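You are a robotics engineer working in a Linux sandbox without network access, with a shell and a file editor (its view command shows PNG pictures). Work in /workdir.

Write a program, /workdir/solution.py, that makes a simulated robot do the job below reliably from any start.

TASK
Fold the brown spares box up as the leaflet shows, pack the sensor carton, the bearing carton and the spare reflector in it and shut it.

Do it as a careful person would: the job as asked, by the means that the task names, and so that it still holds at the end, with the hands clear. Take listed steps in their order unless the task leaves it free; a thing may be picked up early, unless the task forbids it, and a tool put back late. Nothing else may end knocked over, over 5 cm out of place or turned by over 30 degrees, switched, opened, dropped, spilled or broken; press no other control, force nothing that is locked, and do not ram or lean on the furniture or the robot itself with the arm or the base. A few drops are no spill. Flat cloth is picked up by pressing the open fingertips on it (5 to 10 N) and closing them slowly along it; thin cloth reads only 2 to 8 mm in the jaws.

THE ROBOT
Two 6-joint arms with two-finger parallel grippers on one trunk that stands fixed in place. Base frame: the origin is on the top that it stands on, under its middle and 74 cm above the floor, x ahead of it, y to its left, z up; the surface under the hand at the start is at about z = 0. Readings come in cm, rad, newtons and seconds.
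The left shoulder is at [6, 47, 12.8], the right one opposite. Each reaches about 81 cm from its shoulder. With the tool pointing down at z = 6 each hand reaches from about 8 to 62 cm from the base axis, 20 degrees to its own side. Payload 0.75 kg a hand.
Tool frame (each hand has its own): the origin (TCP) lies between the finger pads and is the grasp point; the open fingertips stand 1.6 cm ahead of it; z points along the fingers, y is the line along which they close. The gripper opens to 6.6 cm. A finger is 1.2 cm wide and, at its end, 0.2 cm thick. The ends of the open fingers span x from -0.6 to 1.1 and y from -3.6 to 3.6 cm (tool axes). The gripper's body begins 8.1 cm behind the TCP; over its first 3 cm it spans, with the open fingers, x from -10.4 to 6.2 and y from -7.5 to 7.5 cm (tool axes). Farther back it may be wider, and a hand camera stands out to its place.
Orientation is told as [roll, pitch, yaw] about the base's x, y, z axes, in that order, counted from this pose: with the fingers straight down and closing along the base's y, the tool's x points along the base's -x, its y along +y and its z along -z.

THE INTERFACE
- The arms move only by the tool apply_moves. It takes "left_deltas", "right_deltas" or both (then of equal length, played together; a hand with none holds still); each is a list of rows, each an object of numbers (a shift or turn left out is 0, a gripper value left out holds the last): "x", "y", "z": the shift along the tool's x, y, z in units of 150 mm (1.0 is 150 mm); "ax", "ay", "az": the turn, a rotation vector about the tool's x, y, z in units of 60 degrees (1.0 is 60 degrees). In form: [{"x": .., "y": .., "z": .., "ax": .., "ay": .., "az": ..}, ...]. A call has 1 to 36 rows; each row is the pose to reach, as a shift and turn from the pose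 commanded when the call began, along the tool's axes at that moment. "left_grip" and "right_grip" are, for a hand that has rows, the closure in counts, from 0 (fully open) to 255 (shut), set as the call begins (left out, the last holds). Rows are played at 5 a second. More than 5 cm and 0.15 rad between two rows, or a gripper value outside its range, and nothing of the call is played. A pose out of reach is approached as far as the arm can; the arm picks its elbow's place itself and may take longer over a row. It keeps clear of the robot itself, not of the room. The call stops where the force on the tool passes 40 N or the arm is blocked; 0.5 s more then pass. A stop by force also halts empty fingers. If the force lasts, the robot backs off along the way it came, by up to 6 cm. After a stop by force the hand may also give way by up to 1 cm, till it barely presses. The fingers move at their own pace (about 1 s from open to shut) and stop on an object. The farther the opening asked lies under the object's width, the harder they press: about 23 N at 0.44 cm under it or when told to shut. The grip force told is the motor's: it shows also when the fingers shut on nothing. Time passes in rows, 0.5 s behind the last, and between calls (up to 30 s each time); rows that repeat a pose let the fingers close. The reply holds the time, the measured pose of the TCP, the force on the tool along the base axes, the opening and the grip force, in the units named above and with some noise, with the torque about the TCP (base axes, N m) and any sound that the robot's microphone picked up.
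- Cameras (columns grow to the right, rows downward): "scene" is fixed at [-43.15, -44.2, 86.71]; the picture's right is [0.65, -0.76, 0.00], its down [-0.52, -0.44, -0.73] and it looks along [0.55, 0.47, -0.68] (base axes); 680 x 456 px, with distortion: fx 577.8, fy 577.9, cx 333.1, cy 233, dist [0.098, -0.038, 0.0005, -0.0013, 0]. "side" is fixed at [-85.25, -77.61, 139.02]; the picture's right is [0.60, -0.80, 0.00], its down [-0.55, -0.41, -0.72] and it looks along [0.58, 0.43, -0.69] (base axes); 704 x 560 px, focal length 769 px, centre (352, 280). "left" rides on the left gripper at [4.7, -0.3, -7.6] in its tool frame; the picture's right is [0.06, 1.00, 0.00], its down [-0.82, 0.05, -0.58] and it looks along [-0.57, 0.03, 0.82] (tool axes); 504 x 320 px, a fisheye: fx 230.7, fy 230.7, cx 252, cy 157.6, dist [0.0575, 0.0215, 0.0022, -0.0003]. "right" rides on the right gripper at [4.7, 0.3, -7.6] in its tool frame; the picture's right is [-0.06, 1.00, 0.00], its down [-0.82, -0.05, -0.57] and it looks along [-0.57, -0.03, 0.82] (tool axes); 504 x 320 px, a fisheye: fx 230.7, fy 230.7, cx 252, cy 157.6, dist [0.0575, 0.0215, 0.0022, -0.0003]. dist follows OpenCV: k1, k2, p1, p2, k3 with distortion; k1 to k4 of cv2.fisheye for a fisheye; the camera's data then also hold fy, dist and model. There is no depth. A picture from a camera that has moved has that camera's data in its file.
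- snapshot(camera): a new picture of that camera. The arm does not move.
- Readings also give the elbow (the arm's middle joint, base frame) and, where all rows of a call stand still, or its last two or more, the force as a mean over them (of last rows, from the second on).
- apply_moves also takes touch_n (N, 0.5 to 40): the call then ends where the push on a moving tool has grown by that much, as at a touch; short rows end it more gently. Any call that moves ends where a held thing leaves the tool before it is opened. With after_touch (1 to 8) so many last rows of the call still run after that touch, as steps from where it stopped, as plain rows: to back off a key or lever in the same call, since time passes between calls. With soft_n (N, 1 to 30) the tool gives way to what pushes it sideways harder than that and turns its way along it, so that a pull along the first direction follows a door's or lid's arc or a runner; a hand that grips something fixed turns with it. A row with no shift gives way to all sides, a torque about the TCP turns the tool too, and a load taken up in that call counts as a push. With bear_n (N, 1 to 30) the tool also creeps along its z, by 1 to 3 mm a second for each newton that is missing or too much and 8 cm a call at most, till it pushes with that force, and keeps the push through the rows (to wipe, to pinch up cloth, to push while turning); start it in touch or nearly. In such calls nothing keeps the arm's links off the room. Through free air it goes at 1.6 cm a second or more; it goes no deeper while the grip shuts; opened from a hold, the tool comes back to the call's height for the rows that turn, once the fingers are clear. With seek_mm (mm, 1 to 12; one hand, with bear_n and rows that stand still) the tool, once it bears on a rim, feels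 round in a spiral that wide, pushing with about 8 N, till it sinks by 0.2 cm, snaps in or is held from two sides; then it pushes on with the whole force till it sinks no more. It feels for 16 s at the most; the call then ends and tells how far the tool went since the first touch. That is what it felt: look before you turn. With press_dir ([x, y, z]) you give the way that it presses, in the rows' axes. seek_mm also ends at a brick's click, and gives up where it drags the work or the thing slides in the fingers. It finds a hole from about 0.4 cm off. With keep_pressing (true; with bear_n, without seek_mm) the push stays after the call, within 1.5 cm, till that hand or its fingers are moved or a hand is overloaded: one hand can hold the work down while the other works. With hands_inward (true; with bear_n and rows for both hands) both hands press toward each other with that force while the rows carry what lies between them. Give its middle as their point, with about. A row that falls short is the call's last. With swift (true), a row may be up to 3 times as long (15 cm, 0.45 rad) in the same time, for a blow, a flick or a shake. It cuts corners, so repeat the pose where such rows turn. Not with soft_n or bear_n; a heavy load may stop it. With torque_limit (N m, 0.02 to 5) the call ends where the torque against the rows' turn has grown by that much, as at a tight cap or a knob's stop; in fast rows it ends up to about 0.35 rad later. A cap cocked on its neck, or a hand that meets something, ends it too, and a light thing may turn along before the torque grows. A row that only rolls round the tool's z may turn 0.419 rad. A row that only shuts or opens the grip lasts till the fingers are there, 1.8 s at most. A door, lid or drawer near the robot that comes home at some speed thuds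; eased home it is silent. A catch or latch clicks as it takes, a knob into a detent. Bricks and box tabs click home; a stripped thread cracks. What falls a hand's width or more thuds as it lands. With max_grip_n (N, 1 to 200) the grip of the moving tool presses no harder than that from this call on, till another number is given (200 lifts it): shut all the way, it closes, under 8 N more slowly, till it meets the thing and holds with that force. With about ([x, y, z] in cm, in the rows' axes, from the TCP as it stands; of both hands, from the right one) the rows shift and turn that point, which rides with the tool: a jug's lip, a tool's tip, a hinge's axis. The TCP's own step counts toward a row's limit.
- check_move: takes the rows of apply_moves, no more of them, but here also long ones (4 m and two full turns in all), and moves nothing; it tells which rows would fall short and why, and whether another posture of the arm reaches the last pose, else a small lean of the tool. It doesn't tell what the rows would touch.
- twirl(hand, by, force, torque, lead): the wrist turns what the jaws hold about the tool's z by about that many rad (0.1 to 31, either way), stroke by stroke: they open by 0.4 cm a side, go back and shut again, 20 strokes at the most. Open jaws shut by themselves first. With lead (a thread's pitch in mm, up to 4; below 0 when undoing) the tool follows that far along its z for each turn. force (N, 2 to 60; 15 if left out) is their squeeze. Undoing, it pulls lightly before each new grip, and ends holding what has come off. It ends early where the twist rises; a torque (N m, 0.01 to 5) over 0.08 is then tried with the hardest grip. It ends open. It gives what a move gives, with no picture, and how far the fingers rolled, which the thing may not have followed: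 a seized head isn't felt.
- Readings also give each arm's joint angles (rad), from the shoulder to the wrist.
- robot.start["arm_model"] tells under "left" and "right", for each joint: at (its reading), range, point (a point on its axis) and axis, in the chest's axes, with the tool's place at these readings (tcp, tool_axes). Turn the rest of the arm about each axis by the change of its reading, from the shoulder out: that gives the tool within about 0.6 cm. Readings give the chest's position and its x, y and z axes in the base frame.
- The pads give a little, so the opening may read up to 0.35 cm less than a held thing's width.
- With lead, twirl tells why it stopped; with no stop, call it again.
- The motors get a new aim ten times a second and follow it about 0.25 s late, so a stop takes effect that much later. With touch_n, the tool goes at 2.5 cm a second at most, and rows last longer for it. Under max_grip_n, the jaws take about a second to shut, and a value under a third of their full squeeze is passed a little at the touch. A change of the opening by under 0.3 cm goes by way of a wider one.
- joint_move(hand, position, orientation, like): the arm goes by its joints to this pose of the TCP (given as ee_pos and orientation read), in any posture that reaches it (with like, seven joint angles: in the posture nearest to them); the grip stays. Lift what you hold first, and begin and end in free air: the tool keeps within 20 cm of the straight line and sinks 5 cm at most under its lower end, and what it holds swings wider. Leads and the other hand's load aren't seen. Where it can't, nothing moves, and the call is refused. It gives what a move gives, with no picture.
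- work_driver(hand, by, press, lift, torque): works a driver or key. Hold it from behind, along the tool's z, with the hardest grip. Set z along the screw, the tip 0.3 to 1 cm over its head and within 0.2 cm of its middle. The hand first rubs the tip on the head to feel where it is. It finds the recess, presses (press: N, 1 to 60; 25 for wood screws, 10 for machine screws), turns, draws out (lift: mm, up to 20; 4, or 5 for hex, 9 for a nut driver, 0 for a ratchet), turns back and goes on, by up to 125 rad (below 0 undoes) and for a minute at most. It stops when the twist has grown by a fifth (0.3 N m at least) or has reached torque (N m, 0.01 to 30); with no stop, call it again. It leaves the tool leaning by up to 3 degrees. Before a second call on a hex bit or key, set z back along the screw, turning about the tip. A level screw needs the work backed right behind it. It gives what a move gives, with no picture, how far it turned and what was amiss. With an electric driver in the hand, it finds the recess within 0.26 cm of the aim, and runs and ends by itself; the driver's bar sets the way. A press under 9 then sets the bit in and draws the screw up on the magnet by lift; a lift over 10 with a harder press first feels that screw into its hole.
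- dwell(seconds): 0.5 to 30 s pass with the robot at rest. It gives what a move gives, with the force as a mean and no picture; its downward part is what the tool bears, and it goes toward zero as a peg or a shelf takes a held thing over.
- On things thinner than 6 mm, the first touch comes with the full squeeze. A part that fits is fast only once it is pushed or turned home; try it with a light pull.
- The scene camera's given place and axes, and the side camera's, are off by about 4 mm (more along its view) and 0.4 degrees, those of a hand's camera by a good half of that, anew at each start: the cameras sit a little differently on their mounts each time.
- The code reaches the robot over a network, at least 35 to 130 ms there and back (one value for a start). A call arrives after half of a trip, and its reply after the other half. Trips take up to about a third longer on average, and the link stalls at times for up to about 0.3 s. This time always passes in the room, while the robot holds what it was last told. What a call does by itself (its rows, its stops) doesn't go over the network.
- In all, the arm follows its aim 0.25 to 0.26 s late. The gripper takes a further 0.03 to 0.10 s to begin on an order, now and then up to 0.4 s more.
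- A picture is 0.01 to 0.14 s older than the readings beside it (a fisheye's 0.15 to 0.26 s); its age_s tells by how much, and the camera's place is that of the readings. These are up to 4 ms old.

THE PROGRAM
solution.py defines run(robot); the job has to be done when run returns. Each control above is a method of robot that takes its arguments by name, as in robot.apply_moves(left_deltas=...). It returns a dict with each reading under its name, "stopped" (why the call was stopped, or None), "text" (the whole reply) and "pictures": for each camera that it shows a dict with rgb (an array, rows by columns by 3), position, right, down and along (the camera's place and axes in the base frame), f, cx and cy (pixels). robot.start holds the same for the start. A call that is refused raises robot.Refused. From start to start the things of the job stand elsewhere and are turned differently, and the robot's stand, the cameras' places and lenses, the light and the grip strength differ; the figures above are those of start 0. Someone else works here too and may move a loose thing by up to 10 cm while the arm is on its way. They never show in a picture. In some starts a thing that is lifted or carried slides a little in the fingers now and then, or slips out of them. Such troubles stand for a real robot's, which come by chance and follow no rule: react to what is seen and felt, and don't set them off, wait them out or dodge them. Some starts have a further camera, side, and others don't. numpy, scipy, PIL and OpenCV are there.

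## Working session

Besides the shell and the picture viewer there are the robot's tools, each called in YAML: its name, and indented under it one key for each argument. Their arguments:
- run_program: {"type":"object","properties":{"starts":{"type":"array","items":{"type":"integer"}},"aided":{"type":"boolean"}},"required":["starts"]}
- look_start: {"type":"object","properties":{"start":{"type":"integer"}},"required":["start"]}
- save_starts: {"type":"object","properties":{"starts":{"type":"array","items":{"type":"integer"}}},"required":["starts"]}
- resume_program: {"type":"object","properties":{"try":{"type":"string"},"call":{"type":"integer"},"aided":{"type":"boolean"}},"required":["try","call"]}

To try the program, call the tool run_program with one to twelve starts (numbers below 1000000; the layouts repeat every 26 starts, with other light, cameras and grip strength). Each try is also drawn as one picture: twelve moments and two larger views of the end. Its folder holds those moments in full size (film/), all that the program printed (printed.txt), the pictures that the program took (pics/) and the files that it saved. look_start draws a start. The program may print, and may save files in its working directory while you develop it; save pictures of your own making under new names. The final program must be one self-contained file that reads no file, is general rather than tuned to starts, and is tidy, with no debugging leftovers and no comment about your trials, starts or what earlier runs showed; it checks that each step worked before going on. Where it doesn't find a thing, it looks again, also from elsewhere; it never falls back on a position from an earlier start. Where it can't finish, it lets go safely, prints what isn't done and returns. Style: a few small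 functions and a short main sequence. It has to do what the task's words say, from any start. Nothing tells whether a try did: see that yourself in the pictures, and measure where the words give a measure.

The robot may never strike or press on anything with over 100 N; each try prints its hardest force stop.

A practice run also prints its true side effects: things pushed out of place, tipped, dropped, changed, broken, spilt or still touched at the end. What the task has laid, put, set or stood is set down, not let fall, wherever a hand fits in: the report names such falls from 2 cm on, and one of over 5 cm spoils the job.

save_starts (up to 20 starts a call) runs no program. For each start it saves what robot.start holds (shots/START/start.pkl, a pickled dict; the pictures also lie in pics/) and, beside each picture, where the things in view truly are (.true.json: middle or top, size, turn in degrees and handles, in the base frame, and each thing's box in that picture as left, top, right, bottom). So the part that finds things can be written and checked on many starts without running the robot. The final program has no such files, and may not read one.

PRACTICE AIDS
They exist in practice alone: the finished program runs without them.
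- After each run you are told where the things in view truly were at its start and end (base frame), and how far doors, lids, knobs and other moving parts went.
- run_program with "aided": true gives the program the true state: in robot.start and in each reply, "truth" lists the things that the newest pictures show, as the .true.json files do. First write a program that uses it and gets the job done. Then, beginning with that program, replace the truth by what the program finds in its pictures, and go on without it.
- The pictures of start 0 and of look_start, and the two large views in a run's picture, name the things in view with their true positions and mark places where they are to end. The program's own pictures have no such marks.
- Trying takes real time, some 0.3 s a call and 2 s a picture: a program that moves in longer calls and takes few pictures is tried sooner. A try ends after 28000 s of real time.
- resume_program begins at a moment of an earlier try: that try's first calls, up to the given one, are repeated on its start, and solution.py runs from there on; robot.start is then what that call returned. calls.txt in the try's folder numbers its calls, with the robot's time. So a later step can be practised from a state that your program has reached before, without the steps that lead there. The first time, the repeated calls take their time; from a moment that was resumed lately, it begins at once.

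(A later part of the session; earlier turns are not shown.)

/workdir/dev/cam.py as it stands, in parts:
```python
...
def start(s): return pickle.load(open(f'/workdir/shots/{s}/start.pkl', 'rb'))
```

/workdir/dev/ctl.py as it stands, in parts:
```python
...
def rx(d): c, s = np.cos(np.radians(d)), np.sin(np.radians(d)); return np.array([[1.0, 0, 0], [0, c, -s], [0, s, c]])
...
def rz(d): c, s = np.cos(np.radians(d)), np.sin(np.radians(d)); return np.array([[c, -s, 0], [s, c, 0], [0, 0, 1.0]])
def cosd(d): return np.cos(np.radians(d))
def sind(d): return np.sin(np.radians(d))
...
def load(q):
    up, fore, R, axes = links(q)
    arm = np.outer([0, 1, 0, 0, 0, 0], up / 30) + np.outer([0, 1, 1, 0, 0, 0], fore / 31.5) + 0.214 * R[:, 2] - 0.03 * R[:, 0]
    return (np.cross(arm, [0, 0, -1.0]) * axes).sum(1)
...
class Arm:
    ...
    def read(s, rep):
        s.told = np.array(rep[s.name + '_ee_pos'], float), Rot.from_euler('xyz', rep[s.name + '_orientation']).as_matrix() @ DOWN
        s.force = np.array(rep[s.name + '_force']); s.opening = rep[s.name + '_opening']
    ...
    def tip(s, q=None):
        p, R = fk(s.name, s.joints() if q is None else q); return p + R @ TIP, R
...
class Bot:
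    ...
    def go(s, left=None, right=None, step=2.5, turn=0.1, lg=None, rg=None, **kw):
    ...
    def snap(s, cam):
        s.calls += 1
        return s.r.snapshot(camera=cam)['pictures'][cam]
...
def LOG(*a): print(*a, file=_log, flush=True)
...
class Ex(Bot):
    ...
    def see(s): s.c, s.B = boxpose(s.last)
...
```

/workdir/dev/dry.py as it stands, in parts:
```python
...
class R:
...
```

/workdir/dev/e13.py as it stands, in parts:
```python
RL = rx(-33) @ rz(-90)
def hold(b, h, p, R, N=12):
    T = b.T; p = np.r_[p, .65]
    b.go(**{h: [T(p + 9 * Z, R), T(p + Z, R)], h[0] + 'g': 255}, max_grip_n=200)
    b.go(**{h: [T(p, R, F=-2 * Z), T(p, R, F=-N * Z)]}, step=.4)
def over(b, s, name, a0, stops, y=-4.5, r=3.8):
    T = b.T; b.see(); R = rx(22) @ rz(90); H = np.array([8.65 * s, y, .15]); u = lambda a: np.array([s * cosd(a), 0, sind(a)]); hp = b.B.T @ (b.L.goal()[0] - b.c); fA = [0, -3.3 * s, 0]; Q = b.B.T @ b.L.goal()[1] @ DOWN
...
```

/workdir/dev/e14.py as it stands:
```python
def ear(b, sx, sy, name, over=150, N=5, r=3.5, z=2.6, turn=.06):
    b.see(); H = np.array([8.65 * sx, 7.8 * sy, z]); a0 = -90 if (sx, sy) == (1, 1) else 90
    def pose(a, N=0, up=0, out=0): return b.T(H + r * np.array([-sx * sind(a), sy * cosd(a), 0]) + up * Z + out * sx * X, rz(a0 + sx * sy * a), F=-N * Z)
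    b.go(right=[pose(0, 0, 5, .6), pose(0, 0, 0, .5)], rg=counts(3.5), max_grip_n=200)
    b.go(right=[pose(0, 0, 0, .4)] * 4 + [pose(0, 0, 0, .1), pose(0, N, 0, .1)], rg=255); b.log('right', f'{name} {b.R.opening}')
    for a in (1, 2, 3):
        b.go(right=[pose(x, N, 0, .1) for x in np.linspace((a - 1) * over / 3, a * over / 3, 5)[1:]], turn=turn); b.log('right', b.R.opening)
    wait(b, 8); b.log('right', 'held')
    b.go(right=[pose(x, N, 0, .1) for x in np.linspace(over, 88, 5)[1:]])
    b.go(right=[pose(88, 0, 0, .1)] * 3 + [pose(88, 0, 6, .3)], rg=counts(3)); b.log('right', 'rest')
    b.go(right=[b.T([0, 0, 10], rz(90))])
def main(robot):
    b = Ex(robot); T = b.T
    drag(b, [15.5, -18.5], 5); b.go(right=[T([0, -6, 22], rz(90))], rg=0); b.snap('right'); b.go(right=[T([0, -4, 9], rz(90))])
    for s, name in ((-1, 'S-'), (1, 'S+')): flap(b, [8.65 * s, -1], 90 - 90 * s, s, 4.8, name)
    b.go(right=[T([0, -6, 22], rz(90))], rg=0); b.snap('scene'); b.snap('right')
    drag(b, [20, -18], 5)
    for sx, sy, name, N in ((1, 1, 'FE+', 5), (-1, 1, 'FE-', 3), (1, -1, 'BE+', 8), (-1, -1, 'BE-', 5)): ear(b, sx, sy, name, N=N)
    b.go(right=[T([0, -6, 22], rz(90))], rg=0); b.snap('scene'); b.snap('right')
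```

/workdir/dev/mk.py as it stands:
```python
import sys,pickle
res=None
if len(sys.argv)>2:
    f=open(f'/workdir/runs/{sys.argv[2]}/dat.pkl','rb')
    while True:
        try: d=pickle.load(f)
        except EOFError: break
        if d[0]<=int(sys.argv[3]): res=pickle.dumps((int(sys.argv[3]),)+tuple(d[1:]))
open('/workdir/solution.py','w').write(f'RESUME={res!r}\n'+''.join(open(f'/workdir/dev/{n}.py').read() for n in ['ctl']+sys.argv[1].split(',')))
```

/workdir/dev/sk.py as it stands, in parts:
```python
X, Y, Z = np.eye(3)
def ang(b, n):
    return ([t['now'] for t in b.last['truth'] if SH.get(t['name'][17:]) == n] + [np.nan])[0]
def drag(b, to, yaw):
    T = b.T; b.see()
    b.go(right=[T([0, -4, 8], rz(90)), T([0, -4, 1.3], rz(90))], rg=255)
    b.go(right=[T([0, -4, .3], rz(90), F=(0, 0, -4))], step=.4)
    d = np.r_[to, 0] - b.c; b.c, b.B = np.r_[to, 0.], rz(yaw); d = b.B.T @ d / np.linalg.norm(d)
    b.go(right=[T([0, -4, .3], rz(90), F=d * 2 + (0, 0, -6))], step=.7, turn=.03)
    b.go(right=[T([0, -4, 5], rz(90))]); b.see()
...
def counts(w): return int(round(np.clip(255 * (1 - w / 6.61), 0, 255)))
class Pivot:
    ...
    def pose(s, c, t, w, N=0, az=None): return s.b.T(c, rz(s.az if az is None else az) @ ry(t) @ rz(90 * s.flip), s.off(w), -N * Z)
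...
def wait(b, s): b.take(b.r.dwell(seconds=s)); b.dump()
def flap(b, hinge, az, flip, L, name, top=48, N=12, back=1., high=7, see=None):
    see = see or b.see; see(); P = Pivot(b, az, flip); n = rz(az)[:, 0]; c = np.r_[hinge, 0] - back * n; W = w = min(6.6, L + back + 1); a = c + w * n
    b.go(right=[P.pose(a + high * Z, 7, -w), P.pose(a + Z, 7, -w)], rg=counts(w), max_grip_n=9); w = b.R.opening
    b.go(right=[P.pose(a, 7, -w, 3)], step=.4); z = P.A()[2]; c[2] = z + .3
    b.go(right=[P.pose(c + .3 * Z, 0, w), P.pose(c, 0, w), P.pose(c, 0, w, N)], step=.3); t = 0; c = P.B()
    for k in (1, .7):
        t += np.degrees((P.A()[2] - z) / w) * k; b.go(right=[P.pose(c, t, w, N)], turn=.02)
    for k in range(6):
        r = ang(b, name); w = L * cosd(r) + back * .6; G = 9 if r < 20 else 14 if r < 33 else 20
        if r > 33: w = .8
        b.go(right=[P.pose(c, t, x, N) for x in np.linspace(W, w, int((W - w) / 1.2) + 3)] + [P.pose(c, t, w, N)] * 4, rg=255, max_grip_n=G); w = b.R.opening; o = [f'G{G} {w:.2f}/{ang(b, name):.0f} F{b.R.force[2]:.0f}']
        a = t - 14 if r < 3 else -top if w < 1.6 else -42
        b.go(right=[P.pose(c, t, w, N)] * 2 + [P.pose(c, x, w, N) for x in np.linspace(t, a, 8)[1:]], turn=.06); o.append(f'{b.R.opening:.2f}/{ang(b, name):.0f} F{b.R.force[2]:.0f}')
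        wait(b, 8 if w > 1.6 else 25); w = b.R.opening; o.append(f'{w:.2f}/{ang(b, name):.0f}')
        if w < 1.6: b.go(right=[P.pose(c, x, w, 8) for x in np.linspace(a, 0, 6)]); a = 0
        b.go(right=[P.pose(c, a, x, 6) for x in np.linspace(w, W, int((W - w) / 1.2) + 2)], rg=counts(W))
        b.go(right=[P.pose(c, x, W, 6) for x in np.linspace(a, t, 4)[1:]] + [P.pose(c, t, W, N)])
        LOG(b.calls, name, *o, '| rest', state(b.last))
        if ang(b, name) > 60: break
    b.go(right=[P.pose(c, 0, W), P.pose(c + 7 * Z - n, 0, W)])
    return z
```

```bash
cd /workdir && ./lg
```

```text
17 S- G9 5.83/1 F21 5.74/18 F16 5.71/18 | rest box [16.0, -17.3, 0.2] 6 t0 S-=5
22 S- G9 5.74/6 F16 4.44/46 F8 4.41/47 | rest box [17.0, -17.3, 0.2] 6 t0 S-=23
27 S- G14 4.09/25 F17 3.89/71 F16 3.86/72 | rest box [16.9, -17.2, 0.2] 7 t0 S-=39
33 S- G20 0.20/86 F18 0.26/130 F17 0.23/132 | rest box [15.9, -17.0, 0.2] 8 t0 S-=78
44 S+ G9 5.57/1 F11 5.51/18 F12 5.48/18 | rest box [15.6, -17.3, 0.2] 8 t0 S+=5 S-=78
49 S+ G9 5.16/6 F10 4.47/48 F17 4.47/48 | rest box [15.2, -17.3, 0.2] 7 t0 S+=23 S-=78
54 S+ G14 3.97/26 F13 3.86/72 F18 3.86/72 | rest box [15.1, -17.4, 0.2] 7 t0 S+=38 S-=78
60 S+ G20 0.20/86 F12 0.23/131 F18 0.23/132 | rest box [14.6, -17.6, 0.2] 8 t0 S+=79 S-=78
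70 FE+ 0.2 r [ 8.78 11.09  2.27] e [ 0.03 -0.21 -0.33] F [3 4 4] box [20.2, -18.1, 0.2] 6 t1 S+=90 S-=78 FW=1 BW=-1
71 0.2 r [6.07 9.76 2.27] e [-0.   -0.29 -0.33] F [1 2 5] box [20.2, -18.2, 0.2] 6 t0 S+=90 S-=78 FE+=50 FW=1 BW=-1
72 0.2 r [5.03 7.05 2.31] e [-0.27 -0.14 -0.29] F [1 2 4] box [20.2, -18.3, 0.2] 7 t0 S+=90 S-=78 FE+=99 FW=1
73 0.2 r [6.79 4.61 2.32] e [-0.21 -0.16 -0.28] F [1 3 3] box [21.3, -19.1, 0.2] 13 t0 S+=90 S-=78 FE+=143 FW=1
74 held r [6.79 4.5  2.34] e [-0.21 -0.27 -0.26] F [1 2 2] box [21.3, -19.3, 0.2] 13 t0 S+=90 S-=78 FE+=143 FW=1
76 rest r [5.24 7.95 8.57] e [-0.21  0.03 -0.03] F [ 0  1 -1] box [21.2, -19.3, 0.2] 13 t0 S+=79 S-=78 FE+=81 FW=1
79 FE- 0.2 r [-8.95 11.13  2.63] e [-0.2  -0.17  0.03] F [-2 -2  5] box [21.2, -19.4, 0.2] 13 t0 S+=79 S-=89 FE+=81 FW=1 BW=-1
80 0.2 r [-6.36 10.    2.61] e [-0.29 -0.05  0.01] F [-1  3  5] box [21.2, -19.4, 0.2] 12 t0 S+=79 S-=90 FE+=81 FE-=49 FW=1
81 0.2 r [-5.41  7.21  2.61] e [-0.1   0.02  0.01] F [-1  2  3] box [21.3, -19.7, 0.2] 11 t0 S+=79 S-=90 FE+=81 FE-=98 FW=1
82 0.2 r [-6.84  4.66  2.62] e [ 0.16 -0.11  0.02] F [2 1 4] box [21.3, -19.9, 0.2] 11 t0 S+=79 S-=90 FE+=81 FE-=148 FW=1
83 held r [-6.9   4.64  2.63] e [ 0.1  -0.13  0.03] F [2 2 2] box [21.3, -19.9, 0.2] 11 t0 S+=79 S-=90 FE+=81 FE-=148 FW=1
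85 rest r [-5.57  7.71  8.55] e [-0.12 -0.21 -0.05] F [ 0  0 -2] box [21.3, -19.9, 0.2] 12 t0 S+=79 S-=79 FE+=81 FE-=85 FW=1
88 BE+ 0.2 r [  8.59 -11.53   2.49] e [-0.16 -0.23 -0.11] F [3 1 8] box [21.6, -19.8, 0.2] 12 t0 S+=90 S-=79 FE+=81
89 0.2 r [  5.82 -10.26   2.47] e [-0.24 -0.22 -0.13] F [2 1 7] box [21.6, -19.7, 0.2] 11 t0 S+=91 S-=79 FE+=81 BE+=48 FW=1
90 0.2 r [ 5.03 -7.24  2.36] e [-0.28 -0.04 -0.24] F [-1  0 10] box [21.6, -19.7, 0.2] 11 t0 S+=92 S-=79 FE+=81 FE-=85 BE+=98
91 0.23 r [ 6.72 -4.73  2.42] e [-0.28  0.04 -0.18] F [-4 -1 13] box [21.6, -19.7, 0.2] 11 t0 S+=92 S-=79 FE+=81 FE-=85 BE+=146
92 held r [ 6.78 -4.71  2.44] e [-0.22  0.06 -0.16] F [-2 -2 11] box [21.6, -19.7, 0.2] 11 t0 S+=91 S-=79 FE+=80 FE-=85 BE+=147
94 rest r [ 5.5  -8.16  8.38] e [ 0.05 -0.24 -0.22] F [ 0  1 -2] box [21.6, -19.7, 0.2] 11 t0 S+=79 S-=79 FE+=80 FE-=85 BE+=86
97 BE- 0.2 r [ -8.77 -11.26   2.61] e [-0.02  0.04  0.01] F [-2 -1  6] box [21.7, -19.6, 0.2] 12 t1 S+=79 S-=90 FE-=85 BE+=86 BW=1
98 0.2 r [ -6.06 -10.2    2.49] e [ 0.01 -0.15 -0.11] F [-1  0  5] box [21.4, -19.6, 0.3] 13 t1 S+=79 S-=92 FE-=85 BE+=86 BE-=48 BW=1
99 0.2 r [-5.29 -7.44  2.51] e [ 0.01 -0.25 -0.09] F [-3 -4  8] box [21.2, -19.7, 0.2] 14 t0 S+=79 S-=92 FE+=80 FE-=85 BE+=86 BE-=98
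LIMIT right [ 16.48 -26.16   2.6 ] [ 1.11 -0.2   2.46  0.    0.88 -3.  ]
```

```bash
cd /workdir
python - <<'EOF'
s=open('/workdir/dev/e14.py').read().split('def main')[0].replace("a0 = -90 if (sx, sy) == (1, 1) else 90","a0 = -90 if sx * sy > 0 else 90")
k=open('/workdir/dev/sk.py').read().replace("see=None):","see=None, enough=60):").replace("if ang(b, name) > 60: break","if ang(b, name) > enough: break").replace('''def ang(b, n):
''','''def ang(b, n):
    if n == 'TOP': return ang(b, 'WT') + ang(b, 'IW')
''')
open('/workdir/dev/sk.py','w').write(k+s+'''def hold(b, h, p, R, N=12):
    T = b.T; p = np.r_[p, .4]
    b.go(**{h: [T(p + 9 * Z, R), T(p + Z, R)], h[0] + 'g': 255}, max_grip_n=200)
    b.go(**{h: [T(p, R, F=-2 * Z), T(p, R, F=-N * Z)]}, step=.4)
''')
EOF
cat > dev/e15.py <<'EOF'
def front(b):
    b.see(); T = b.T; u = lambda a: np.array([0, cosd(a), sind(a)]); H = np.array([0, 8.15, .15]); K = np.array([0, 7.6, 5.0]); hp = [0, -11.3, .4]; RH = rx(18) @ rz(90)
    def P(p, t, w, F=(0, 0, 0)): return T(p, rx(-t), [0, -w / 2, 0], F)
    def log(tag): b.log('left', f'{tag} {b.L.opening}', [0, -b.L.opening / 2, 0])
    hold(b, 'right', hp[:2], RH)
    b.go(left=[P([0, 24, 16], 25, 0)], lg=255); b.snap('left'); b.go(left=[P([0, 19.3, 4], 28, 0), P([0, 19, .6], 28, 0)])
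    for A in ((5, 15, 25), (35, 45, 55), (65, 75, 85)):
        b.go(left=[P(H + (9.8 - a / 85) * u(a), 28, 0, 2 * u(a + 90) - 2 * cosd(a) * u(a)) for a in A], step=.8); log(A[-1])
    p0 = b.R.tip()[0]; c0 = b.c; b.c = b.c + [-2, 5, 0]
    b.go(left=[P(H + 8.8 * u(85), 18, 0, -2 * Y)], right=[T(hp, RH, F=(0, 2, -7))], step=.8); log('moved'); b.snap('left'); b.see(); LOG(b.c - c0, b.R.tip()[0] - p0)
    b.go(left=[P(H + 8.8 * u(86), 12, w, -2 * Y) for w in (0, 1.5, 3, 4.5, 6, 6)], lg=counts(6)); log('open')
    for A in ((100, 115, 130), (145, 160, 175)):
        b.go(left=[P(K + 3.5 * u(a), 6, 6, 5 * u(a + 90) - Y) for a in A], step=.5); log(A[-1])
    for A in ((190, 205), (218, 230), (240, 250)):
        W = [.9 - 3.3 * cosd(a) for a in A]
        b.go(left=[P(K + 3.3 * u(a), 3, w, -5 * Z) for a, w in zip(A, W)], step=.4, lg=counts(W[-1])); log(A[-1])
    b.snap('left')
    b.go(left=[P([0, 8.3 - w, 1.5], 2, w, -3 * Z) for w in (1.6, 1.2, 1.1, 1.1)], lg=255); log('shut'); wait(b, 3); log('shut')
    b.go(left=[T([0, 7.8, 1.7], rx(-2))] * 3 + [T([0, 7.8, 9], rx(-10))], lg=counts(4)); log('rest'); b.snap('left')
def main(robot):
    b = Ex(robot); T = b.T
    ear(b, -1, -1, 'BE-'); drag(b, [17, -18], 10)
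    b.go(right=[T([0, 8, 20], rz(90))], rg=0); b.snap('right'); b.go(right=[T([0, 12, 9], rz(0))])
    flap(b, [0, 13.3], 90, -1, 5.05, 'TOP', enough=12, back=.9)
    front(b); b.snap('scene')
EOF
python dev/mk.py sk,e15 029_start0 95; A=70 W=1 python dev/dry.py 18 -18 10
```

```text
calls 0 ['LIMIT right [ 13.14 -28.36   8.12] [ 1.21 -0.44  2.46 -0.    1.13 -3.  ]\n']
```

```bash
cd /workdir && python - <<'EOF'
import pickle
d=pickle.load(open('shots/0/start.pkl','rb')); m=d['arm_model']['right']
print([j['range'] for j in (m['joints'] if 'joints' in m else [v for v in m.values() if isinstance(v,dict)])])
k=open('/workdir/dev/sk.py').read()
if 'rz(a0 / 9)' not in k:
    k=k.replace("b.go(right=[pose(0, 0, 5, .6), pose","b.go(right=[b.T([0, 0, 10], rz(a0 / 9 + 10))] * (a0 < 0) + [pose(0, 0, 5, .6), pose")
    open('/workdir/dev/sk.py','w').write(k)
EOF
python dev/mk.py sk,e15 029_start0 95; A=70 W=1 python dev/dry.py 18 -18 10
```

```text
[]
40 gap 0.4
41 gap 0.2
42 gap 0.4
43 gap 0.9
44 gap 1.5
46 gap 2.0
48 gap 1.1
calls 50 []
```

```bash
cd /workdir && sed -i 's/hp = \[0, -11.3, .4\]; RH = rx(18)/hp = [0, -12.2, .4]; RH = rx(25)/' dev/e15.py && python dev/mk.py sk,e15 029_start0 95; A=70 W=1 python dev/dry.py 18 -18 10; python -c "
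import pickle
print(str(pickle.load(open('shots/0/start.pkl','rb'))['arm_model']['right'])[:900])"
```

```text
40 gap 2.7
41 gap 1.5
42 gap 1.2
43 gap 2.4
calls 50 []
{'at': [0.00401, -0.0644, 0.0, 1.73346, -0.00175, 1.49278, 0.00349], 'range': [[-3.05433, 3.05433], [-1.81514, 1.22173], [0.0, 0.0], [0.03491, 3.10669], [-3.05433, 3.05433], [-1.8326, 2.19911], [-3.05433, 3.05433]], 'point': [[6.0, -47.0, -4.8], [6.0, -47.0, 0.0], [6.0, -47.0, 0.0], [10.01, -46.98, 30.32], [29.91, -46.9, 28.36], [39.87, -46.86, 27.38], [39.65, -46.88, 16.91]], 'axis': [[0.0, 0.0, 1.0], [-0.004, 1.0, 0.0], [0.0, 0.0, 0.0], [-0.004, 1.0, 0.0], [0.9952, 0.004, -0.098], [-0.0042, 1.0, -0.0017], [-0.0202, -0.0018, -0.9998]], 'slides': [False, False, False, False, False, False, False], 'tcp': [39.47, -46.9, 7.41], 'tool_axes': [[-0.9998, 0.0001, 0.0194], [0.0001, 1.0, -0.0018], [-0.0194, -0.0018, -0.9998]]}
```

resume_program:
  try: "029_start0"
  call: 95
  aided: true

```text
start 0: the program ran to its end; ended at 419 s after 17 calls; force stops 0; side effects: none; picture: runs/030_start0/film.png
truly, at the start (base frame, cm): brown spares box middle [19.5, -9.6, 0.2], turned -175.0 degrees; sensor carton middle [10.7, 32.7, 1.5], turned -14.0 degrees; brown spares box inside top [19.5, -9.7, 0.3], turned -175.0 degrees; bearing carton middle [8.3, 25.0, 1.4], turned -14.0 degrees; spare reflector middle [5.9, 17.4, 1.3], turned -21.0 degrees; orange wiper middle [35.2, 45.7, 1.9], its own corners [[25.3, 43.6, 2.6], [26.5, 51.3, 0.1], [45.1, 55.6, 0.1], [32.3, 41.2, 1.0]], 28% lying open; brown spares box lid flap middle [22.2, -39.7, 0.2], turned to 0.0 degrees (shut 90.0, open 0.0); brown spares box left lid wing middle [31.4, -29.5, 0.2], turned to 0.0 degrees (shut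 90.0, open 0.0); blue t-shirt middle [57.2, 47.6, 4.6], its own corners (two of the hem, then the upper outer ends) [[47.3, 51.9, 0.2], [50.5, 50.0, 0.1], [47.5, 43.6, 3.1], [47.5, 45.1, 0.4]], the middle of its top edge [63.0, 45.4, 7.9], 13% lying open; brown spares box lid middle [21.3, -30.1, 0.2], turned to 0.0 degrees (shut 90.0, open 0.0); brown spares box left back ear middle [31.4, -19.0, 0.2], turned to 0.0 degrees (shut 90.0, open 0.0); brown spares box right lid wing middle [11.4, -31.3, 0.2], turned to 0.0 degrees (shut 90.0, open 0.0); brown spares box back wall middle [20.4, -20.1, 0.2], turned to -0.0 degrees (shut 90.0, open 0.0); spares tray middle [8.3, 25.0, 0.7], turned -17.0 degrees; brown spares box left side middle [30.5, -8.6, 0.2], turned to 0.0 degrees (shut 90.0, open 0.0); leaflet middle [48.7, -5.2, 13.3], turned -106.0 degrees
truly, at the end (base frame, cm): brown spares box middle [15.9, -18.5, 0.2], turned -141.0 degrees; sensor carton middle [10.7, 32.7, 1.5], turned -14.0 degrees; brown spares box inside top [16.0, -18.6, 0.3], turned -141.0 degrees; bearing carton middle [8.3, 25.0, 1.4], turned -14.0 degrees; spare reflector middle [5.9, 17.4, 1.3], turned -21.0 degrees; brown spares box inner wall middle [5.7, -6.1, 0.2], turned to -0.0 degrees (shut 90.0, open 0.0); brown spares box wall top middle [7.4, -8.2, 0.2], turned to 0.0 degrees (shut 90.0, open 0.0); brown spares box front wall middle [9.2, -10.3, 0.2], turned to 0.0 degrees (shut 90.0, open 0.0); brown spares box left front ear middle [15.5, -8.1, 3.1], turned to 80.5 degrees (shut 90.0, open 0.0); brown spares box right front ear middle [5.9, -16.2, 3.1], turned to 85.1 degrees (shut 90.0, open 0.0); brown spares box left side middle [22.9, -12.7, 2.5], turned to 78.9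 degrees (shut 90.0, open 0.0); brown spares box right side middle [8.9, -24.2, 2.5], turned to 78.9 degrees (shut 90.0, open 0.0); orange wiper middle [35.2, 45.7, 1.9], its own corners [[25.3, 43.6, 2.6], [26.5, 51.3, 0.1], [45.1, 55.6, 0.1], [32.3, 41.2, 1.0]], 28% lying open; brown spares box left back ear middle [26.0, -20.5, 3.0], turned to 85.8 degrees (shut 90.0, open 0.0); brown spares box right back ear middle [16.5, -29.9, 3.0], turned to 60.0 degrees (shut 90.0, open 0.0); brown spares box back wall middle [22.6, -26.6, 0.2], turned to 0.0 degrees (shut 90.0, open 0.0)
truly, parts that move: brown spares box lid flap turns from 90 (shut) to 0 (open) degrees: 0 at the start, 0 to 0 on the way, 0 at the end; brown spares box left lid wing turns from 90 (shut) to 0 (open) degrees: 0 at the start, 0 to 0 on the way, 0 at the end; brown spares box lid turns from 90 (shut) to 0 (open) degrees: 0 at the start, -0.1 to 0.1 on the way, -0 at the end; brown spares box left back ear turns from 90 (shut) to 0 (open) degrees: 0 at the start, -0.3 to 146.9 on the way, 85.8 at the end; brown spares box right lid wing turns from 90 (shut) to 0 (open) degrees: 0 at the start, 0 to 0.2 on the way, 0.1 at the end; brown spares box back wall turns from 90 (shut) to 0 (open) degrees: -0 at the start, -1.1 to 1.2 on the way, 0 at the end; brown spares box left side turns from 90 (shut) to 0 (open) degrees: 0 at the start, 0 to 132.5 on the way, 78.9 at the end; brown spares box right side turns from 90 (shut) to 0 (open) degrees: 0 at the start, 0 to 132.4 on the way, 78.9 at the end
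```

```bash
cd /workdir && ./lg
```

```text
97 BE- 0.2 r [ -8.75 -11.42   2.62] e [ 0.   -0.12  0.02] F [-3 -4 10] box [21.7, -19.5, 0.3] 11 t1 S+=79 S-=90 FE-=85 BE+=86 BE-=1 BW=1
98 0.2 r [ -6.03 -10.32   2.54] e [ 0.04 -0.27 -0.06] F [-2  0  8] box [20.7, -19.1, 0.3] 17 t1 S+=79 S-=92 FE-=85 BE+=86 BE-=43 BW=1
99 0.2 r [-5.34 -7.35  2.52] e [-0.04 -0.15 -0.08] F [-3 -1  8] box [16.2, -17.8, 0.2] 39 t1 S+=79 S-=92 FE+=80 FE-=85 BE+=86 BE-=72 BW=1
100 0.2 r [-7.12 -4.83  2.54] e [-0.12 -0.06 -0.06] F [-4 -3 10] box [16.1, -17.9, 0.2] 39 t0 S+=79 S-=92 FE+=80 FE-=85 BE+=86 BE-=121
101 held r [-7.12 -4.8   2.54] e [-0.12 -0.03 -0.06] F [-2 -2  7] box [16.2, -17.9, 0.2] 39 t0 S+=79 S-=92 FE+=80 FE-=85 BE+=86 BE-=122
103 rest r [-5.31 -8.13  8.57] e [ 0.14 -0.2  -0.03] F [-1 -1 -1] box [16.2, -17.9, 0.2] 39 t0 S+=79 S-=79 FE+=80 FE-=85 BE+=86 BE-=60
  !! ["right hand out of reach, approached as far as the arm can: row 3 (row 3: the arm would meet the robot's body; short by 2.6 cm and 0.017 rad)"]
```

```bash
cd /workdir && python - <<'EOF'
s=open('/workdir/dev/e15.py').read()
s=s.replace("    ear(b, -1, -1, 'BE-'); drag(b, [17, -18], 10)\n","""    hold(b, 'left', [-6.5, 16.5], rx(-30), 10)
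    for sx, sy, name in ((1, 1, 'FE+'), (1, -1, 'BE+'), (-1, -1, 'BE-')): ear(b, sx, sy, name, N=1, turn=.1)
    b.go(left=[T([-6.5, 18, 6], rx(-30))]); hold(b, 'left', [7, 16.5], rx(-30), 10); ear(b, -1, 1, 'FE-', N=1, turn=.1)
    b.go(left=[T([7, 18, 6], rx(-30)), T([0, 35, 20], rx(-20))]); drag(b, [17, -18], 6)
""")
open('/workdir/dev/e15.py','w').write(s)
k=open('/workdir/dev/sk.py').read()
k=k.replace("""    for a in (1, 2, 3):
        b.go(right=[pose(x, N, 0, .1) for x in np.linspace((a - 1) * over / 3, a * over / 3, 5)[1:]], turn=turn); b.log('right', b.R.opening)
""","""    b.go(right=[pose(x, N, 0, .1) for x in np.linspace(0, over, 16)[1:]], turn=turn)
""").replace("; b.log('right', f'{name} {b.R.opening}')","").replace("b.T([0, 0, 10], rz(90))","b.T([0, -3, 10], rz(90))")
open('/workdir/dev/sk.py','w').write(k)
EOF
sed -n 62,69p runs/029_start0/calls.txt; python dev/mk.py sk,e15 029_start0 68; A=70 W=1 python dev/dry.py 20 -18 6
```

```text
62 253.6 s apply_moves
63 253.7 s snapshot
64 253.7 s snapshot
65 256.1 s apply_moves
66 257.2 s apply_moves
67 259.5 s apply_moves
68 260.6 s apply_moves
69 268.2 s apply_moves
3 gap 2.6
4 gap 2.5
10 right leaflet 32.1
11 right leaflet 31.7
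14 right leaflet 31.5
25 left leaflet 31.6
26 left leaflet 32.1
27 left leaflet 32.1
28 left leaflet 32.1
29 left leaflet 32.1
31 left leaflet 32.1
32 left leaflet 32.1
33 left leaflet 32.1
65 gap 2.7
66 gap 1.6
67 gap 1.3
68 gap 2.4
calls 75 []
```

resume_program:
  try: "029_start0"
  call: 68
  aided: true

```text
start 0: the program ran to its end; ended at 585 s after 100 calls; force stops 0; side effects: spares box back is still touched; spares box right side is still touched; picture: runs/031_start0/film.png
truly, at the start (base frame, cm): brown spares box middle [19.5, -9.6, 0.2], turned -175.0 degrees; sensor carton middle [10.7, 32.7, 1.5], turned -14.0 degrees; brown spares box inside top [19.5, -9.7, 0.3], turned -175.0 degrees; bearing carton middle [8.3, 25.0, 1.4], turned -14.0 degrees; spare reflector middle [5.9, 17.4, 1.3], turned -21.0 degrees; orange wiper middle [35.2, 45.7, 1.9], its own corners [[25.3, 43.6, 2.6], [26.5, 51.3, 0.1], [45.1, 55.6, 0.1], [32.3, 41.2, 1.0]], 28% lying open; brown spares box lid flap middle [22.2, -39.7, 0.2], turned to 0.0 degrees (shut 90.0, open 0.0); brown spares box left lid wing middle [31.4, -29.5, 0.2], turned to 0.0 degrees (shut 90.0, open 0.0); blue t-shirt middle [57.2, 47.6, 4.6], its own corners (two of the hem, then the upper outer ends) [[47.3, 51.9, 0.2], [50.5, 50.0, 0.1], [47.5, 43.6, 3.1], [47.5, 45.1, 0.4]], the middle of its top edge [63.0, 45.4, 7.9], 13% lying open; brown spares box lid middle [21.3, -30.1, 0.2], turned to 0.0 degrees (shut 90.0, open 0.0); brown spares box left back ear middle [31.4, -19.0, 0.2], turned to 0.0 degrees (shut 90.0, open 0.0); brown spares box right lid wing middle [11.4, -31.3, 0.2], turned to 0.0 degrees (shut 90.0, open 0.0); brown spares box back wall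 middle [20.4, -20.1, 0.2], turned to -0.0 degrees (shut 90.0, open 0.0); spares tray middle [8.3, 25.0, 0.7], turned -17.0 degrees; brown spares box left side middle [30.5, -8.6, 0.2], turned to 0.0 degrees (shut 90.0, open 0.0); leaflet middle [48.7, -5.2, 13.3], turned -106.0 degrees
truly, at the end (base frame, cm): brown spares box middle [14.9, -8.6, 0.2], turned -170.0 degrees; sensor carton middle [10.7, 32.7, 1.5], turned -14.0 degrees; brown spares box inside top [14.9, -8.8, 0.3], turned -170.0 degrees; bearing carton middle [8.3, 25.0, 1.4], turned -14.0 degrees; spare reflector middle [5.9, 17.4, 1.3], turned -21.0 degrees; brown spares box back wall middle [16.7, -19.1, 0.1], turned to -0.1 degrees (shut 90.0, open 0.0); brown spares box left back ear middle [22.6, -15.4, 3.0], turned to 87.7 degrees (shut 90.0, open 0.0); brown spares box lid middle [18.3, -29.0, 0.2], turned to 0.6 degrees (shut 90.0, open 0.0); brown spares box right back ear middle [10.0, -17.5, 2.9], turned to 87.6 degrees (shut 90.0, open 0.0); brown spares box left front ear middle [19.7, 0.3, 3.1], turned to 87.3 degrees (shut 90.0, open 0.0); brown spares box right front ear middle [7.5, -1.8, 3.0], turned to 87.7 degrees (shut 90.0, open 0.0); brown spares box front wall middle [13.1, 1.8, 0.2], turned to -0.0 degrees (shut 90.0, open 0.0); brown spares box wall top middle [12.7, 4.5, 0.2], turned to -0.0 degrees (shut 90.0, open 0.0); brown spares box left lid wing middle [28.3, -27.6, 0.2], turned to 0.1 degrees (shut 90.0, open 0.0); brown spares box inner wall middle [12.2, 7.2, 0.2], turned to 0.1 degrees (shut 90.0, open 0.0); brown spares box right lid wing middle [8.5, -30.9, 0.2], turned to 0.2 degrees (shut 90.0, open 0.0)
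truly, parts that move: brown spares box lid flap turns from 90 (shut) to 0 (open) degrees: 0 at the start, 0 to 0 on the way, 0 at the end; brown spares box left lid wing turns from 90 (shut) to 0 (open) degrees: 0 at the start, 0 to 0.1 on the way, 0.1 at the end; brown spares box lid turns from 90 (shut) to 0 (open) degrees: 0 at the start, -0.1 to 0.8 on the way, 0.6 at the end; brown spares box left back ear turns from 90 (shut) to 0 (open) degrees: 0 at the start, -0.5 to 150.2 on the way, 87.7 at the end; brown spares box right lid wing turns from 90 (shut) to 0 (open) degrees: 0 at the start, 0 to 0.2 on the way, 0.2 at the end; brown spares box back wall turns from 90 (shut) to 0 (open) degrees: -0 at the start, -1.4 to 0.4 on the way, -0.1 at the end; brown spares box left side turns from 90 (shut) to 0 (open) degrees: 0 at the start, 0 to 132.5 on the way, 78.5 at the end; brown spares box right side turns from 90 (shut) to 0 (open) degrees: 0 at the start, 0 to 132.4 on the way, 81.4 at the end
```

```bash
cd /workdir && ./lg
```

```text
74 held r [6.7  5.06 2.77] e [-0.3   0.29  0.17] F [1 5 0] box [20.1, -18.0, 0.2] 6 t0 S+=90 S-=78 FE+=149
76 rest r [5.28 8.05 8.51] e [-0.18  0.13 -0.09] F [ 0  0 -2] box [20.0, -18.0, 0.2] 6 t0 S+=79 S-=78 FE+=88
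81 held r [ 6.86 -4.48  2.74] e [-0.14  0.29  0.14] F [-3 -1  4] box [20.2, -17.9, 0.2] 7 t0 S+=91 S-=78 FE+=88 BE+=150
83 rest r [ 5.37 -8.02  8.52] e [-0.08 -0.1  -0.08] F [ 0 -1 -1] box [20.2, -17.9, 0.2] 7 t0 S+=79 FE+=88 BE+=88
88 held r [-6.97 -4.44  2.63] e [0.03 0.33 0.03] F [1 1 0] box [20.2, -17.9, 0.3] 7 t0 S+=79 S-=90 FE+=88 BE+=88 BE-=150 FW=-1 IW=1 BW=-1
90 rest r [-5.32 -8.01  8.46] e [ 0.13 -0.09 -0.14] F [ 1 -1 -2] box [20.2, -17.9, 0.2] 7 t0 S-=79 FE+=88 BE+=88 BE-=88 FW=-1
98 held r [-6.9   4.68  2.64] e [ 0.1  -0.09  0.04] F [ 1  2 -1] box [20.4, -17.4, 0.2] 7 t0 S+=79 S-=88 FE+=88 FE-=149 BE+=88 BE-=88 FW=-2 IW=1
100 rest r [-5.1   7.7   8.65] e [ 0.36 -0.23  0.05] F [ 0  0 -1] box [20.5, -17.5, 0.2] 8 t0 S+=79 S-=79 FE+=88 FE-=88 BE+=88 BE-=88
119 TOP G9 6.00/2 F11 5.92/19 F12 5.89/19 | rest box [17.2, -18.0, 0.2] 9 t0 S+=79 S-=79 FE+=88 FE-=88 BE+=88 BE-=88
124 TOP G9 5.57/1 F11 5.51/17 F13 5.51/17 | rest box [17.1, -18.4, 0.2] 9 t0 S+=79 S-=79 FE+=88 FE-=88 BE+=88 BE-=88
129 TOP G9 5.16/2 F11 5.13/17 F13 5.10/17 | rest box [17.2, -18.9, 0.2] 9 t0 S+=79 S-=79 FE+=88 FE-=88 BE+=88 BE-=88 WT=1
134 TOP G9 4.73/2 F11 4.64/16 F13 4.64/16 | rest box [17.2, -19.4, 0.2] 9 t0 S+=79 S-=79 FE+=88 FE-=88 BE+=88 BE-=88
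139 TOP G9 4.15/2 F11 4.15/16 F13 4.15/16 | rest box [17.3, -20.0, 0.2] 8 t0 S+=79 S-=79 FE+=88 FE-=88 BE+=88 BE-=88
145 TOP G9 3.68/1 F12 2.20/0 F15 0.00/0 | rest box [16.9, -14.1, 0.2] 8 t0 S+=79 S-=79 FE+=87 FE-=88 BE+=88 BE-=88
152 25 0.0 l [-0.08 16.53  4.65] e [-0.08 -0.24  0.48] F [ 0  0 -2] box [16.6, -13.7, 0.2] 9 t0 FE+=87 FE-=88 BE+=88 BE-=88 LID=1
153 55 0.0 l [ 0.01 13.2   7.93] e [ 0.01 -0.2   0.29] F [-1  2  0] box [16.6, -13.7, 0.2] 9 t0 FE+=87 FE-=88 BE+=88 BE-=88 LID=1
154 85 0.0 l [0.13 8.92 9.07] e [0.13 0.01 0.15] F [0 2 0] box [16.6, -13.7, 0.2] 9 t0 FE+=87 FE-=88 BE+=88 BE-=88 LID=1
155 moved 0.0 l [0.19 8.94 9.06] e [0.19 0.03 0.14] F [ 1 -2  0] box [15.0, -8.7, 0.2] 9 t0 FE+=87 FE-=88 BE+=88 BE-=88
[-1.6  5.   0. ] [-1.29  5.05  0.03]
157 open 6.03 l [0.15 8.67 9.  ] e [ 0.15 -0.08  0.05] F [-1 -2  1] box [15.0, -8.7, 0.2] 9 t0 FE+=87 FE-=88 BE+=88 BE-=88 LID=1
158 130 6.03 l [0.27 5.22 7.28] e [ 0.28 -0.12 -0.4 ] F [-1  3  0] box [15.0, -8.7, 0.2] 9 t0 FE+=87 FE-=88 BE+=88 BE-=88 LID=1
159 175 6.03 l [0.32 4.3  4.38] e [ 0.33  0.21 -0.88] F [0 0 1] box [14.9, -8.7, 0.2] 9 t0 S+=78 S-=81 FE+=87 FE-=88 BE+=88 BE-=88 LID=1
160 205 3.92 l [0.39 5.21 2.31] e [ 0.39  0.62 -1.23] F [ 0 -1  1] box [14.9, -8.7, 0.2] 9 t0 S+=78 S-=81 FE+=87 FE-=88 BE+=88 BE-=88 LID=1
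161 230 3.02 l [0.36 6.1  1.09] e [ 0.36  0.62 -1.33] F [ 0 -3  0] box [14.9, -8.7, 0.2] 9 t0 S+=78 S-=81 FE+=87 FE-=88 BE+=88 BE-=88 LID=1
162 250 2.03 l [0.32 6.98 0.89] e [ 0.31  0.51 -0.98] F [ 0 -4 -1] box [14.9, -8.6, 0.2] 10 t0 S+=78 S-=81 FE+=87 FE-=88 BE+=88 BE-=88 LID=1
164 shut 0.0 l [0.35 8.21 0.84] e [ 0.35  0.46 -0.64] F [ 1 -3 -1] box [14.9, -8.6, 0.2] 10 t0 S+=78 S-=81 FE+=87 FE-=88 BE+=88 BE-=88 LID=1
165 shut 0.0 l [0.33 8.24 0.88] e [ 0.33  0.49 -0.61] F [ 0 -3  0] box [14.9, -8.6, 0.2] 10 t0 S+=78 S-=81 FE+=87 FE-=88 BE+=88 BE-=88 LID=1
166 rest 4.0 l [0.2  5.95 9.33] e [ 0.2   0.12 -0.02] F [-1 -3  0] box [14.9, -8.6, 0.2] 10 t0 FE+=87 FE-=88 BE+=88 BE-=88 LID=1
```

```bash
cd /workdir && sed -i 's/see=None, enough=60)/see=None, enough=60, first=14)/; s/a = t - 14 if r < 3/a = t - first if r < 3/' dev/sk.py && python - <<'EOF'
s=open('/workdir/dev/e15.py').read()
s=s.split('def main')[0]+'''def main(robot):
    b = Ex(robot); T = b.T
    flap(b, [0, 13.3], 90, -1, 5.05, 'TOP', enough=12, back=1.1, first=26)
    front(b); b.snap('scene')
'''
open('/workdir/dev/e16.py','w').write(s)
EOF
grep -n snapshot runs/031_start0/calls.txt | head; python dev/mk.py sk,e16 031_start0 109
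```

```text
6:6 12.2 s snapshot
63:63 253.7 s snapshot
64:64 253.7 s snapshot
108:108 407.3 s snapshot
150:150 556.9 s snapshot
156:156 567.5 s snapshot
163:163 577.6 s snapshot
167:167 584.5 s snapshot
168:168 584.6 s snapshot
```

resume_program:
  try: "031_start0"
  call: 109
  aided: true

```text
start 0: the program ran to its end; ended at 686 s after 64 calls; force stops 0; side effects: spares box back is still touched; spares box right side is still touched; spares box right front ear is still touched; picture: runs/032_start0/film.png
truly, at the start (base frame, cm): brown spares box middle [19.5, -9.6, 0.2], turned -175.0 degrees; sensor carton middle [10.7, 32.7, 1.5], turned -14.0 degrees; brown spares box inside top [19.5, -9.7, 0.3], turned -175.0 degrees; bearing carton middle [8.3, 25.0, 1.4], turned -14.0 degrees; spare reflector middle [5.9, 17.4, 1.3], turned -21.0 degrees; orange wiper middle [35.2, 45.7, 1.9], its own corners [[25.3, 43.6, 2.6], [26.5, 51.3, 0.1], [45.1, 55.6, 0.1], [32.3, 41.2, 1.0]], 28% lying open; brown spares box lid flap middle [22.2, -39.7, 0.2], turned to 0.0 degrees (shut 90.0, open 0.0); brown spares box left lid wing middle [31.4, -29.5, 0.2], turned to 0.0 degrees (shut 90.0, open 0.0); blue t-shirt middle [57.2, 47.6, 4.6], its own corners (two of the hem, then the upper outer ends) [[47.3, 51.9, 0.2], [50.5, 50.0, 0.1], [47.5, 43.6, 3.1], [47.5, 45.1, 0.4]], the middle of its top edge [63.0, 45.4, 7.9], 13% lying open; brown spares box lid middle [21.3, -30.1, 0.2], turned to 0.0 degrees (shut 90.0, open 0.0); brown spares box left back ear middle [31.4, -19.0, 0.2], turned to 0.0 degrees (shut 90.0, open 0.0); brown spares box right lid wing middle [11.4, -31.3, 0.2], turned to 0.0 degrees (shut 90.0, open 0.0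); brown spares box back wall middle [20.4, -20.1, 0.2], turned to -0.0 degrees (shut 90.0, open 0.0); spares tray middle [8.3, 25.0, 0.7], turned -17.0 degrees; brown spares box left side middle [30.5, -8.6, 0.2], turned to 0.0 degrees (shut 90.0, open 0.0); leaflet middle [48.7, -5.2, 13.3], turned -106.0 degrees
truly, at the end (base frame, cm): brown spares box middle [14.6, -7.9, 0.2], turned -166.0 degrees; sensor carton middle [10.7, 32.7, 1.5], turned -14.0 degrees; brown spares box inside top [14.6, -8.1, 0.3], turned -166.0 degrees; bearing carton middle [8.3, 25.0, 1.4], turned -14.0 degrees; spare reflector middle [5.9, 17.4, 1.3], turned -21.0 degrees; brown spares box back wall middle [17.1, -18.2, 0.1], turned to 0.0 degrees (shut 90.0, open 0.0); brown spares box right back ear middle [10.7, -17.0, 2.5], turned to 87.4 degrees (shut 90.0, open 0.0); brown spares box left back ear middle [22.7, -14.1, 3.0], turned to 87.5 degrees (shut 90.0, open 0.0); brown spares box lid middle [19.4, -27.9, 0.2], turned to 0.4 degrees (shut 90.0, open 0.0); brown spares box left front ear middle [18.8, 1.3, 3.1], turned to 87.0 degrees (shut 90.0, open 0.0); brown spares box right front ear middle [7.2, -1.5, 2.5], turned to 87.3 degrees (shut 90.0, open 0.0); brown spares box front wall middle [12.1, 2.4, 0.2], turned to -0.0 degrees (shut 90.0, open 0.0); brown spares box wall top middle [11.4, 5.0, 0.2], turned to 3.0 degrees (shut 90.0, open 0.0); brown spares box inner wall middle [10.8, 7.7, 0.3], turned to -0.8 degrees (shut 90.0, open 0.0); brown spares box left lid wing middle [29.3, -25.9, 0.2], turned to 0.1 degrees (shut 90.0, open 0.0); brown spares box right lid wing middle [9.7, -30.6, 0.2], turned to 0.1 degrees (shut 90.0, open 0.0)
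truly, parts that move: brown spares box lid flap turns from 90 (shut) to 0 (open) degrees: 0 at the start, 0 to 0 on the way, 0 at the end; brown spares box left lid wing turns from 90 (shut) to 0 (open) degrees: 0 at the start, 0 to 0.1 on the way, 0.1 at the end; brown spares box lid turns from 90 (shut) to 0 (open) degrees: 0 at the start, 0 to 0.8 on the way, 0.4 at the end; brown spares box left back ear turns from 90 (shut) to 0 (open) degrees: 0 at the start, -0.5 to 150.2 on the way, 87.5 at the end; brown spares box right lid wing turns from 90 (shut) to 0 (open) degrees: 0 at the start, 0 to 0.1 on the way, 0.1 at the end; brown spares box back wall turns from 90 (shut) to 0 (open) degrees: -0 at the start, -1.4 to 0.4 on the way, 0 at the end; brown spares box left side turns from 90 (shut) to 0 (open) degrees: 0 at the start, 0 to 91.9 on the way, 78.3 at the end; brown spares box right side turns from 90 (shut) to 0 (open) degrees: 77.7 at the start, 77.7 to 91.9 on the way, 91.9 at the end
```

```bash
cd /workdir && ./lg | sed 's/BE+=88 BE-=88//'
```

```text
120 TOP G9 6.12/2 F11 5.16/2 F9 0.00/1 | rest box [16.8, -12.5, 0.2] 9 t0 S+=79 S-=79 FE+=88 FE-=88  FW=-1 WT=2 IW=-1
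126 TOP G9 0.00/2 F11 0.00/2 F11 0.00/2 | rest box [16.8, -12.3, 0.2] 9 t0 S+=79 S-=79 FE+=87 FE-=88  WT=3 IW=-1
132 TOP G9 0.00/2 F12 0.00/2 F11 0.00/2 | rest box [16.8, -12.3, 0.2] 9 t0 S+=78 S-=78 FE+=87 FE-=88  WT=3 IW=-1
138 TOP G9 0.00/2 F11 0.00/2 F12 0.00/2 | rest box [16.8, -12.2, 0.2] 10 t0 S+=78 S-=78 FE+=87 FE-=88  WT=3 IW=-1
144 TOP G9 0.00/2 F13 0.00/2 F12 0.00/2 | rest box [16.8, -12.0, 0.2] 10 t0 S+=78 S-=78 FE+=87 FE-=87  WT=3 IW=-1
150 TOP G9 0.00/2 F12 0.00/2 F11 0.00/2 | rest box [16.9, -11.9, 0.2] 10 t0 S+=78 S-=78 FE+=87 FE-=87 BE+=88 BE-=87 WT=3 IW=-1
157 25 0.0 l [-0.06 16.3   4.58] e [-0.06 -0.46  0.41] F [ 1  0 -1] box [16.5, -11.3, 0.2] 10 t0 FE+=87 FE-=87 BE+=88 BE-=87 WT=3 IW=-1 LID=1
158 55 0.0 l [-0.02 13.14  7.92] e [-0.02 -0.26  0.27] F [0 2 0] box [16.5, -11.3, 0.2] 10 t0 FE+=87 FE-=87 BE+=88 BE-=87 WT=3 IW=-1 LID=1
159 85 0.0 l [-0.01  8.76  8.99] e [-0.01 -0.16  0.07] F [0 3 0] box [16.5, -11.3, 0.2] 10 t0 FE+=87 FE-=87 BE+=88 BE-=87 WT=3 IW=-1 LID=1
160 moved 0.0 l [0.15 8.83 8.97] e [ 0.15 -0.09  0.05] F [-1 -1 -1] box [14.6, -7.9, 0.2] 14 t0 FE+=87 FE-=87 BE+=88 BE-=87 WT=3 IW=-1
[-1.9  3.6  0. ] [-1.14  4.3   0.08]
162 open 5.94 l [-0.    8.73  8.96] e [-0.01 -0.06  0.03] F [ 0 -3 -1] box [14.6, -7.9, 0.2] 14 t0 FE+=87 FE-=87 BE+=88 BE-=87 WT=3 IW=-1
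163 130 5.94 l [0.14 5.33 7.41] e [ 0.13 -0.05 -0.28] F [-1  3  0] box [14.6, -7.9, 0.2] 14 t0 FE+=87 FE-=87 BE+=88 BE-=87 WT=3 IW=-1
164 175 5.94 l [0.06 4.41 4.43] e [ 0.06  0.27 -0.83] F [0 0 0] box [14.6, -7.9, 0.2] 14 t0 S+=78 S-=92 FE+=87 FE-=87 BE+=88 BE-=87 WT=3 IW=-1
165 205 3.83 l [0.06 5.2  2.41] e [ 0.07  0.57 -1.14] F [0 0 1] box [14.6, -7.9, 0.2] 14 t0 S+=78 S-=92 FE+=87 FE-=87 BE+=88 BE-=87 WT=3 IW=-1
166 230 3.04 l [0.14 5.94 1.48] e [ 0.14  0.47 -0.96] F [ 0 -1  1] box [14.6, -7.9, 0.2] 14 t0 S+=78 S-=92 FE+=87 FE-=87 BE+=88 BE-=87 WT=3 IW=-1
167 250 2.03 l [0.22 7.13 0.77] e [ 0.22  0.67 -1.09] F [ 0 -4 -1] box [14.6, -7.9, 0.2] 14 t0 S+=78 S-=92 FE+=87 FE-=87 BE+=88 BE-=87 WT=3 IW=-1
169 shut 0.0 l [0.24 8.16 0.98] e [ 0.24  0.41 -0.5 ] F [ 0 -3  0] box [14.6, -7.9, 0.2] 14 t0 S+=78 S-=92 FE+=87 FE-=87 BE+=88 BE-=87 WT=3 IW=-1
170 shut 0.0 l [0.23 8.16 1.01] e [ 0.23  0.41 -0.47] F [ 1 -1  0] box [14.6, -7.9, 0.2] 14 t0 S+=78 S-=92 FE+=87 FE-=87 BE+=88 BE-=87 WT=3 IW=-1
171 rest 4.0 l [0.07 6.11 9.15] e [ 0.07  0.28 -0.19] F [ 0 -3 -1] box [14.6, -7.9, 0.2] 14 t0 FE+=87 FE-=87 BE+=88 BE-=87 WT=3 IW=-1
```

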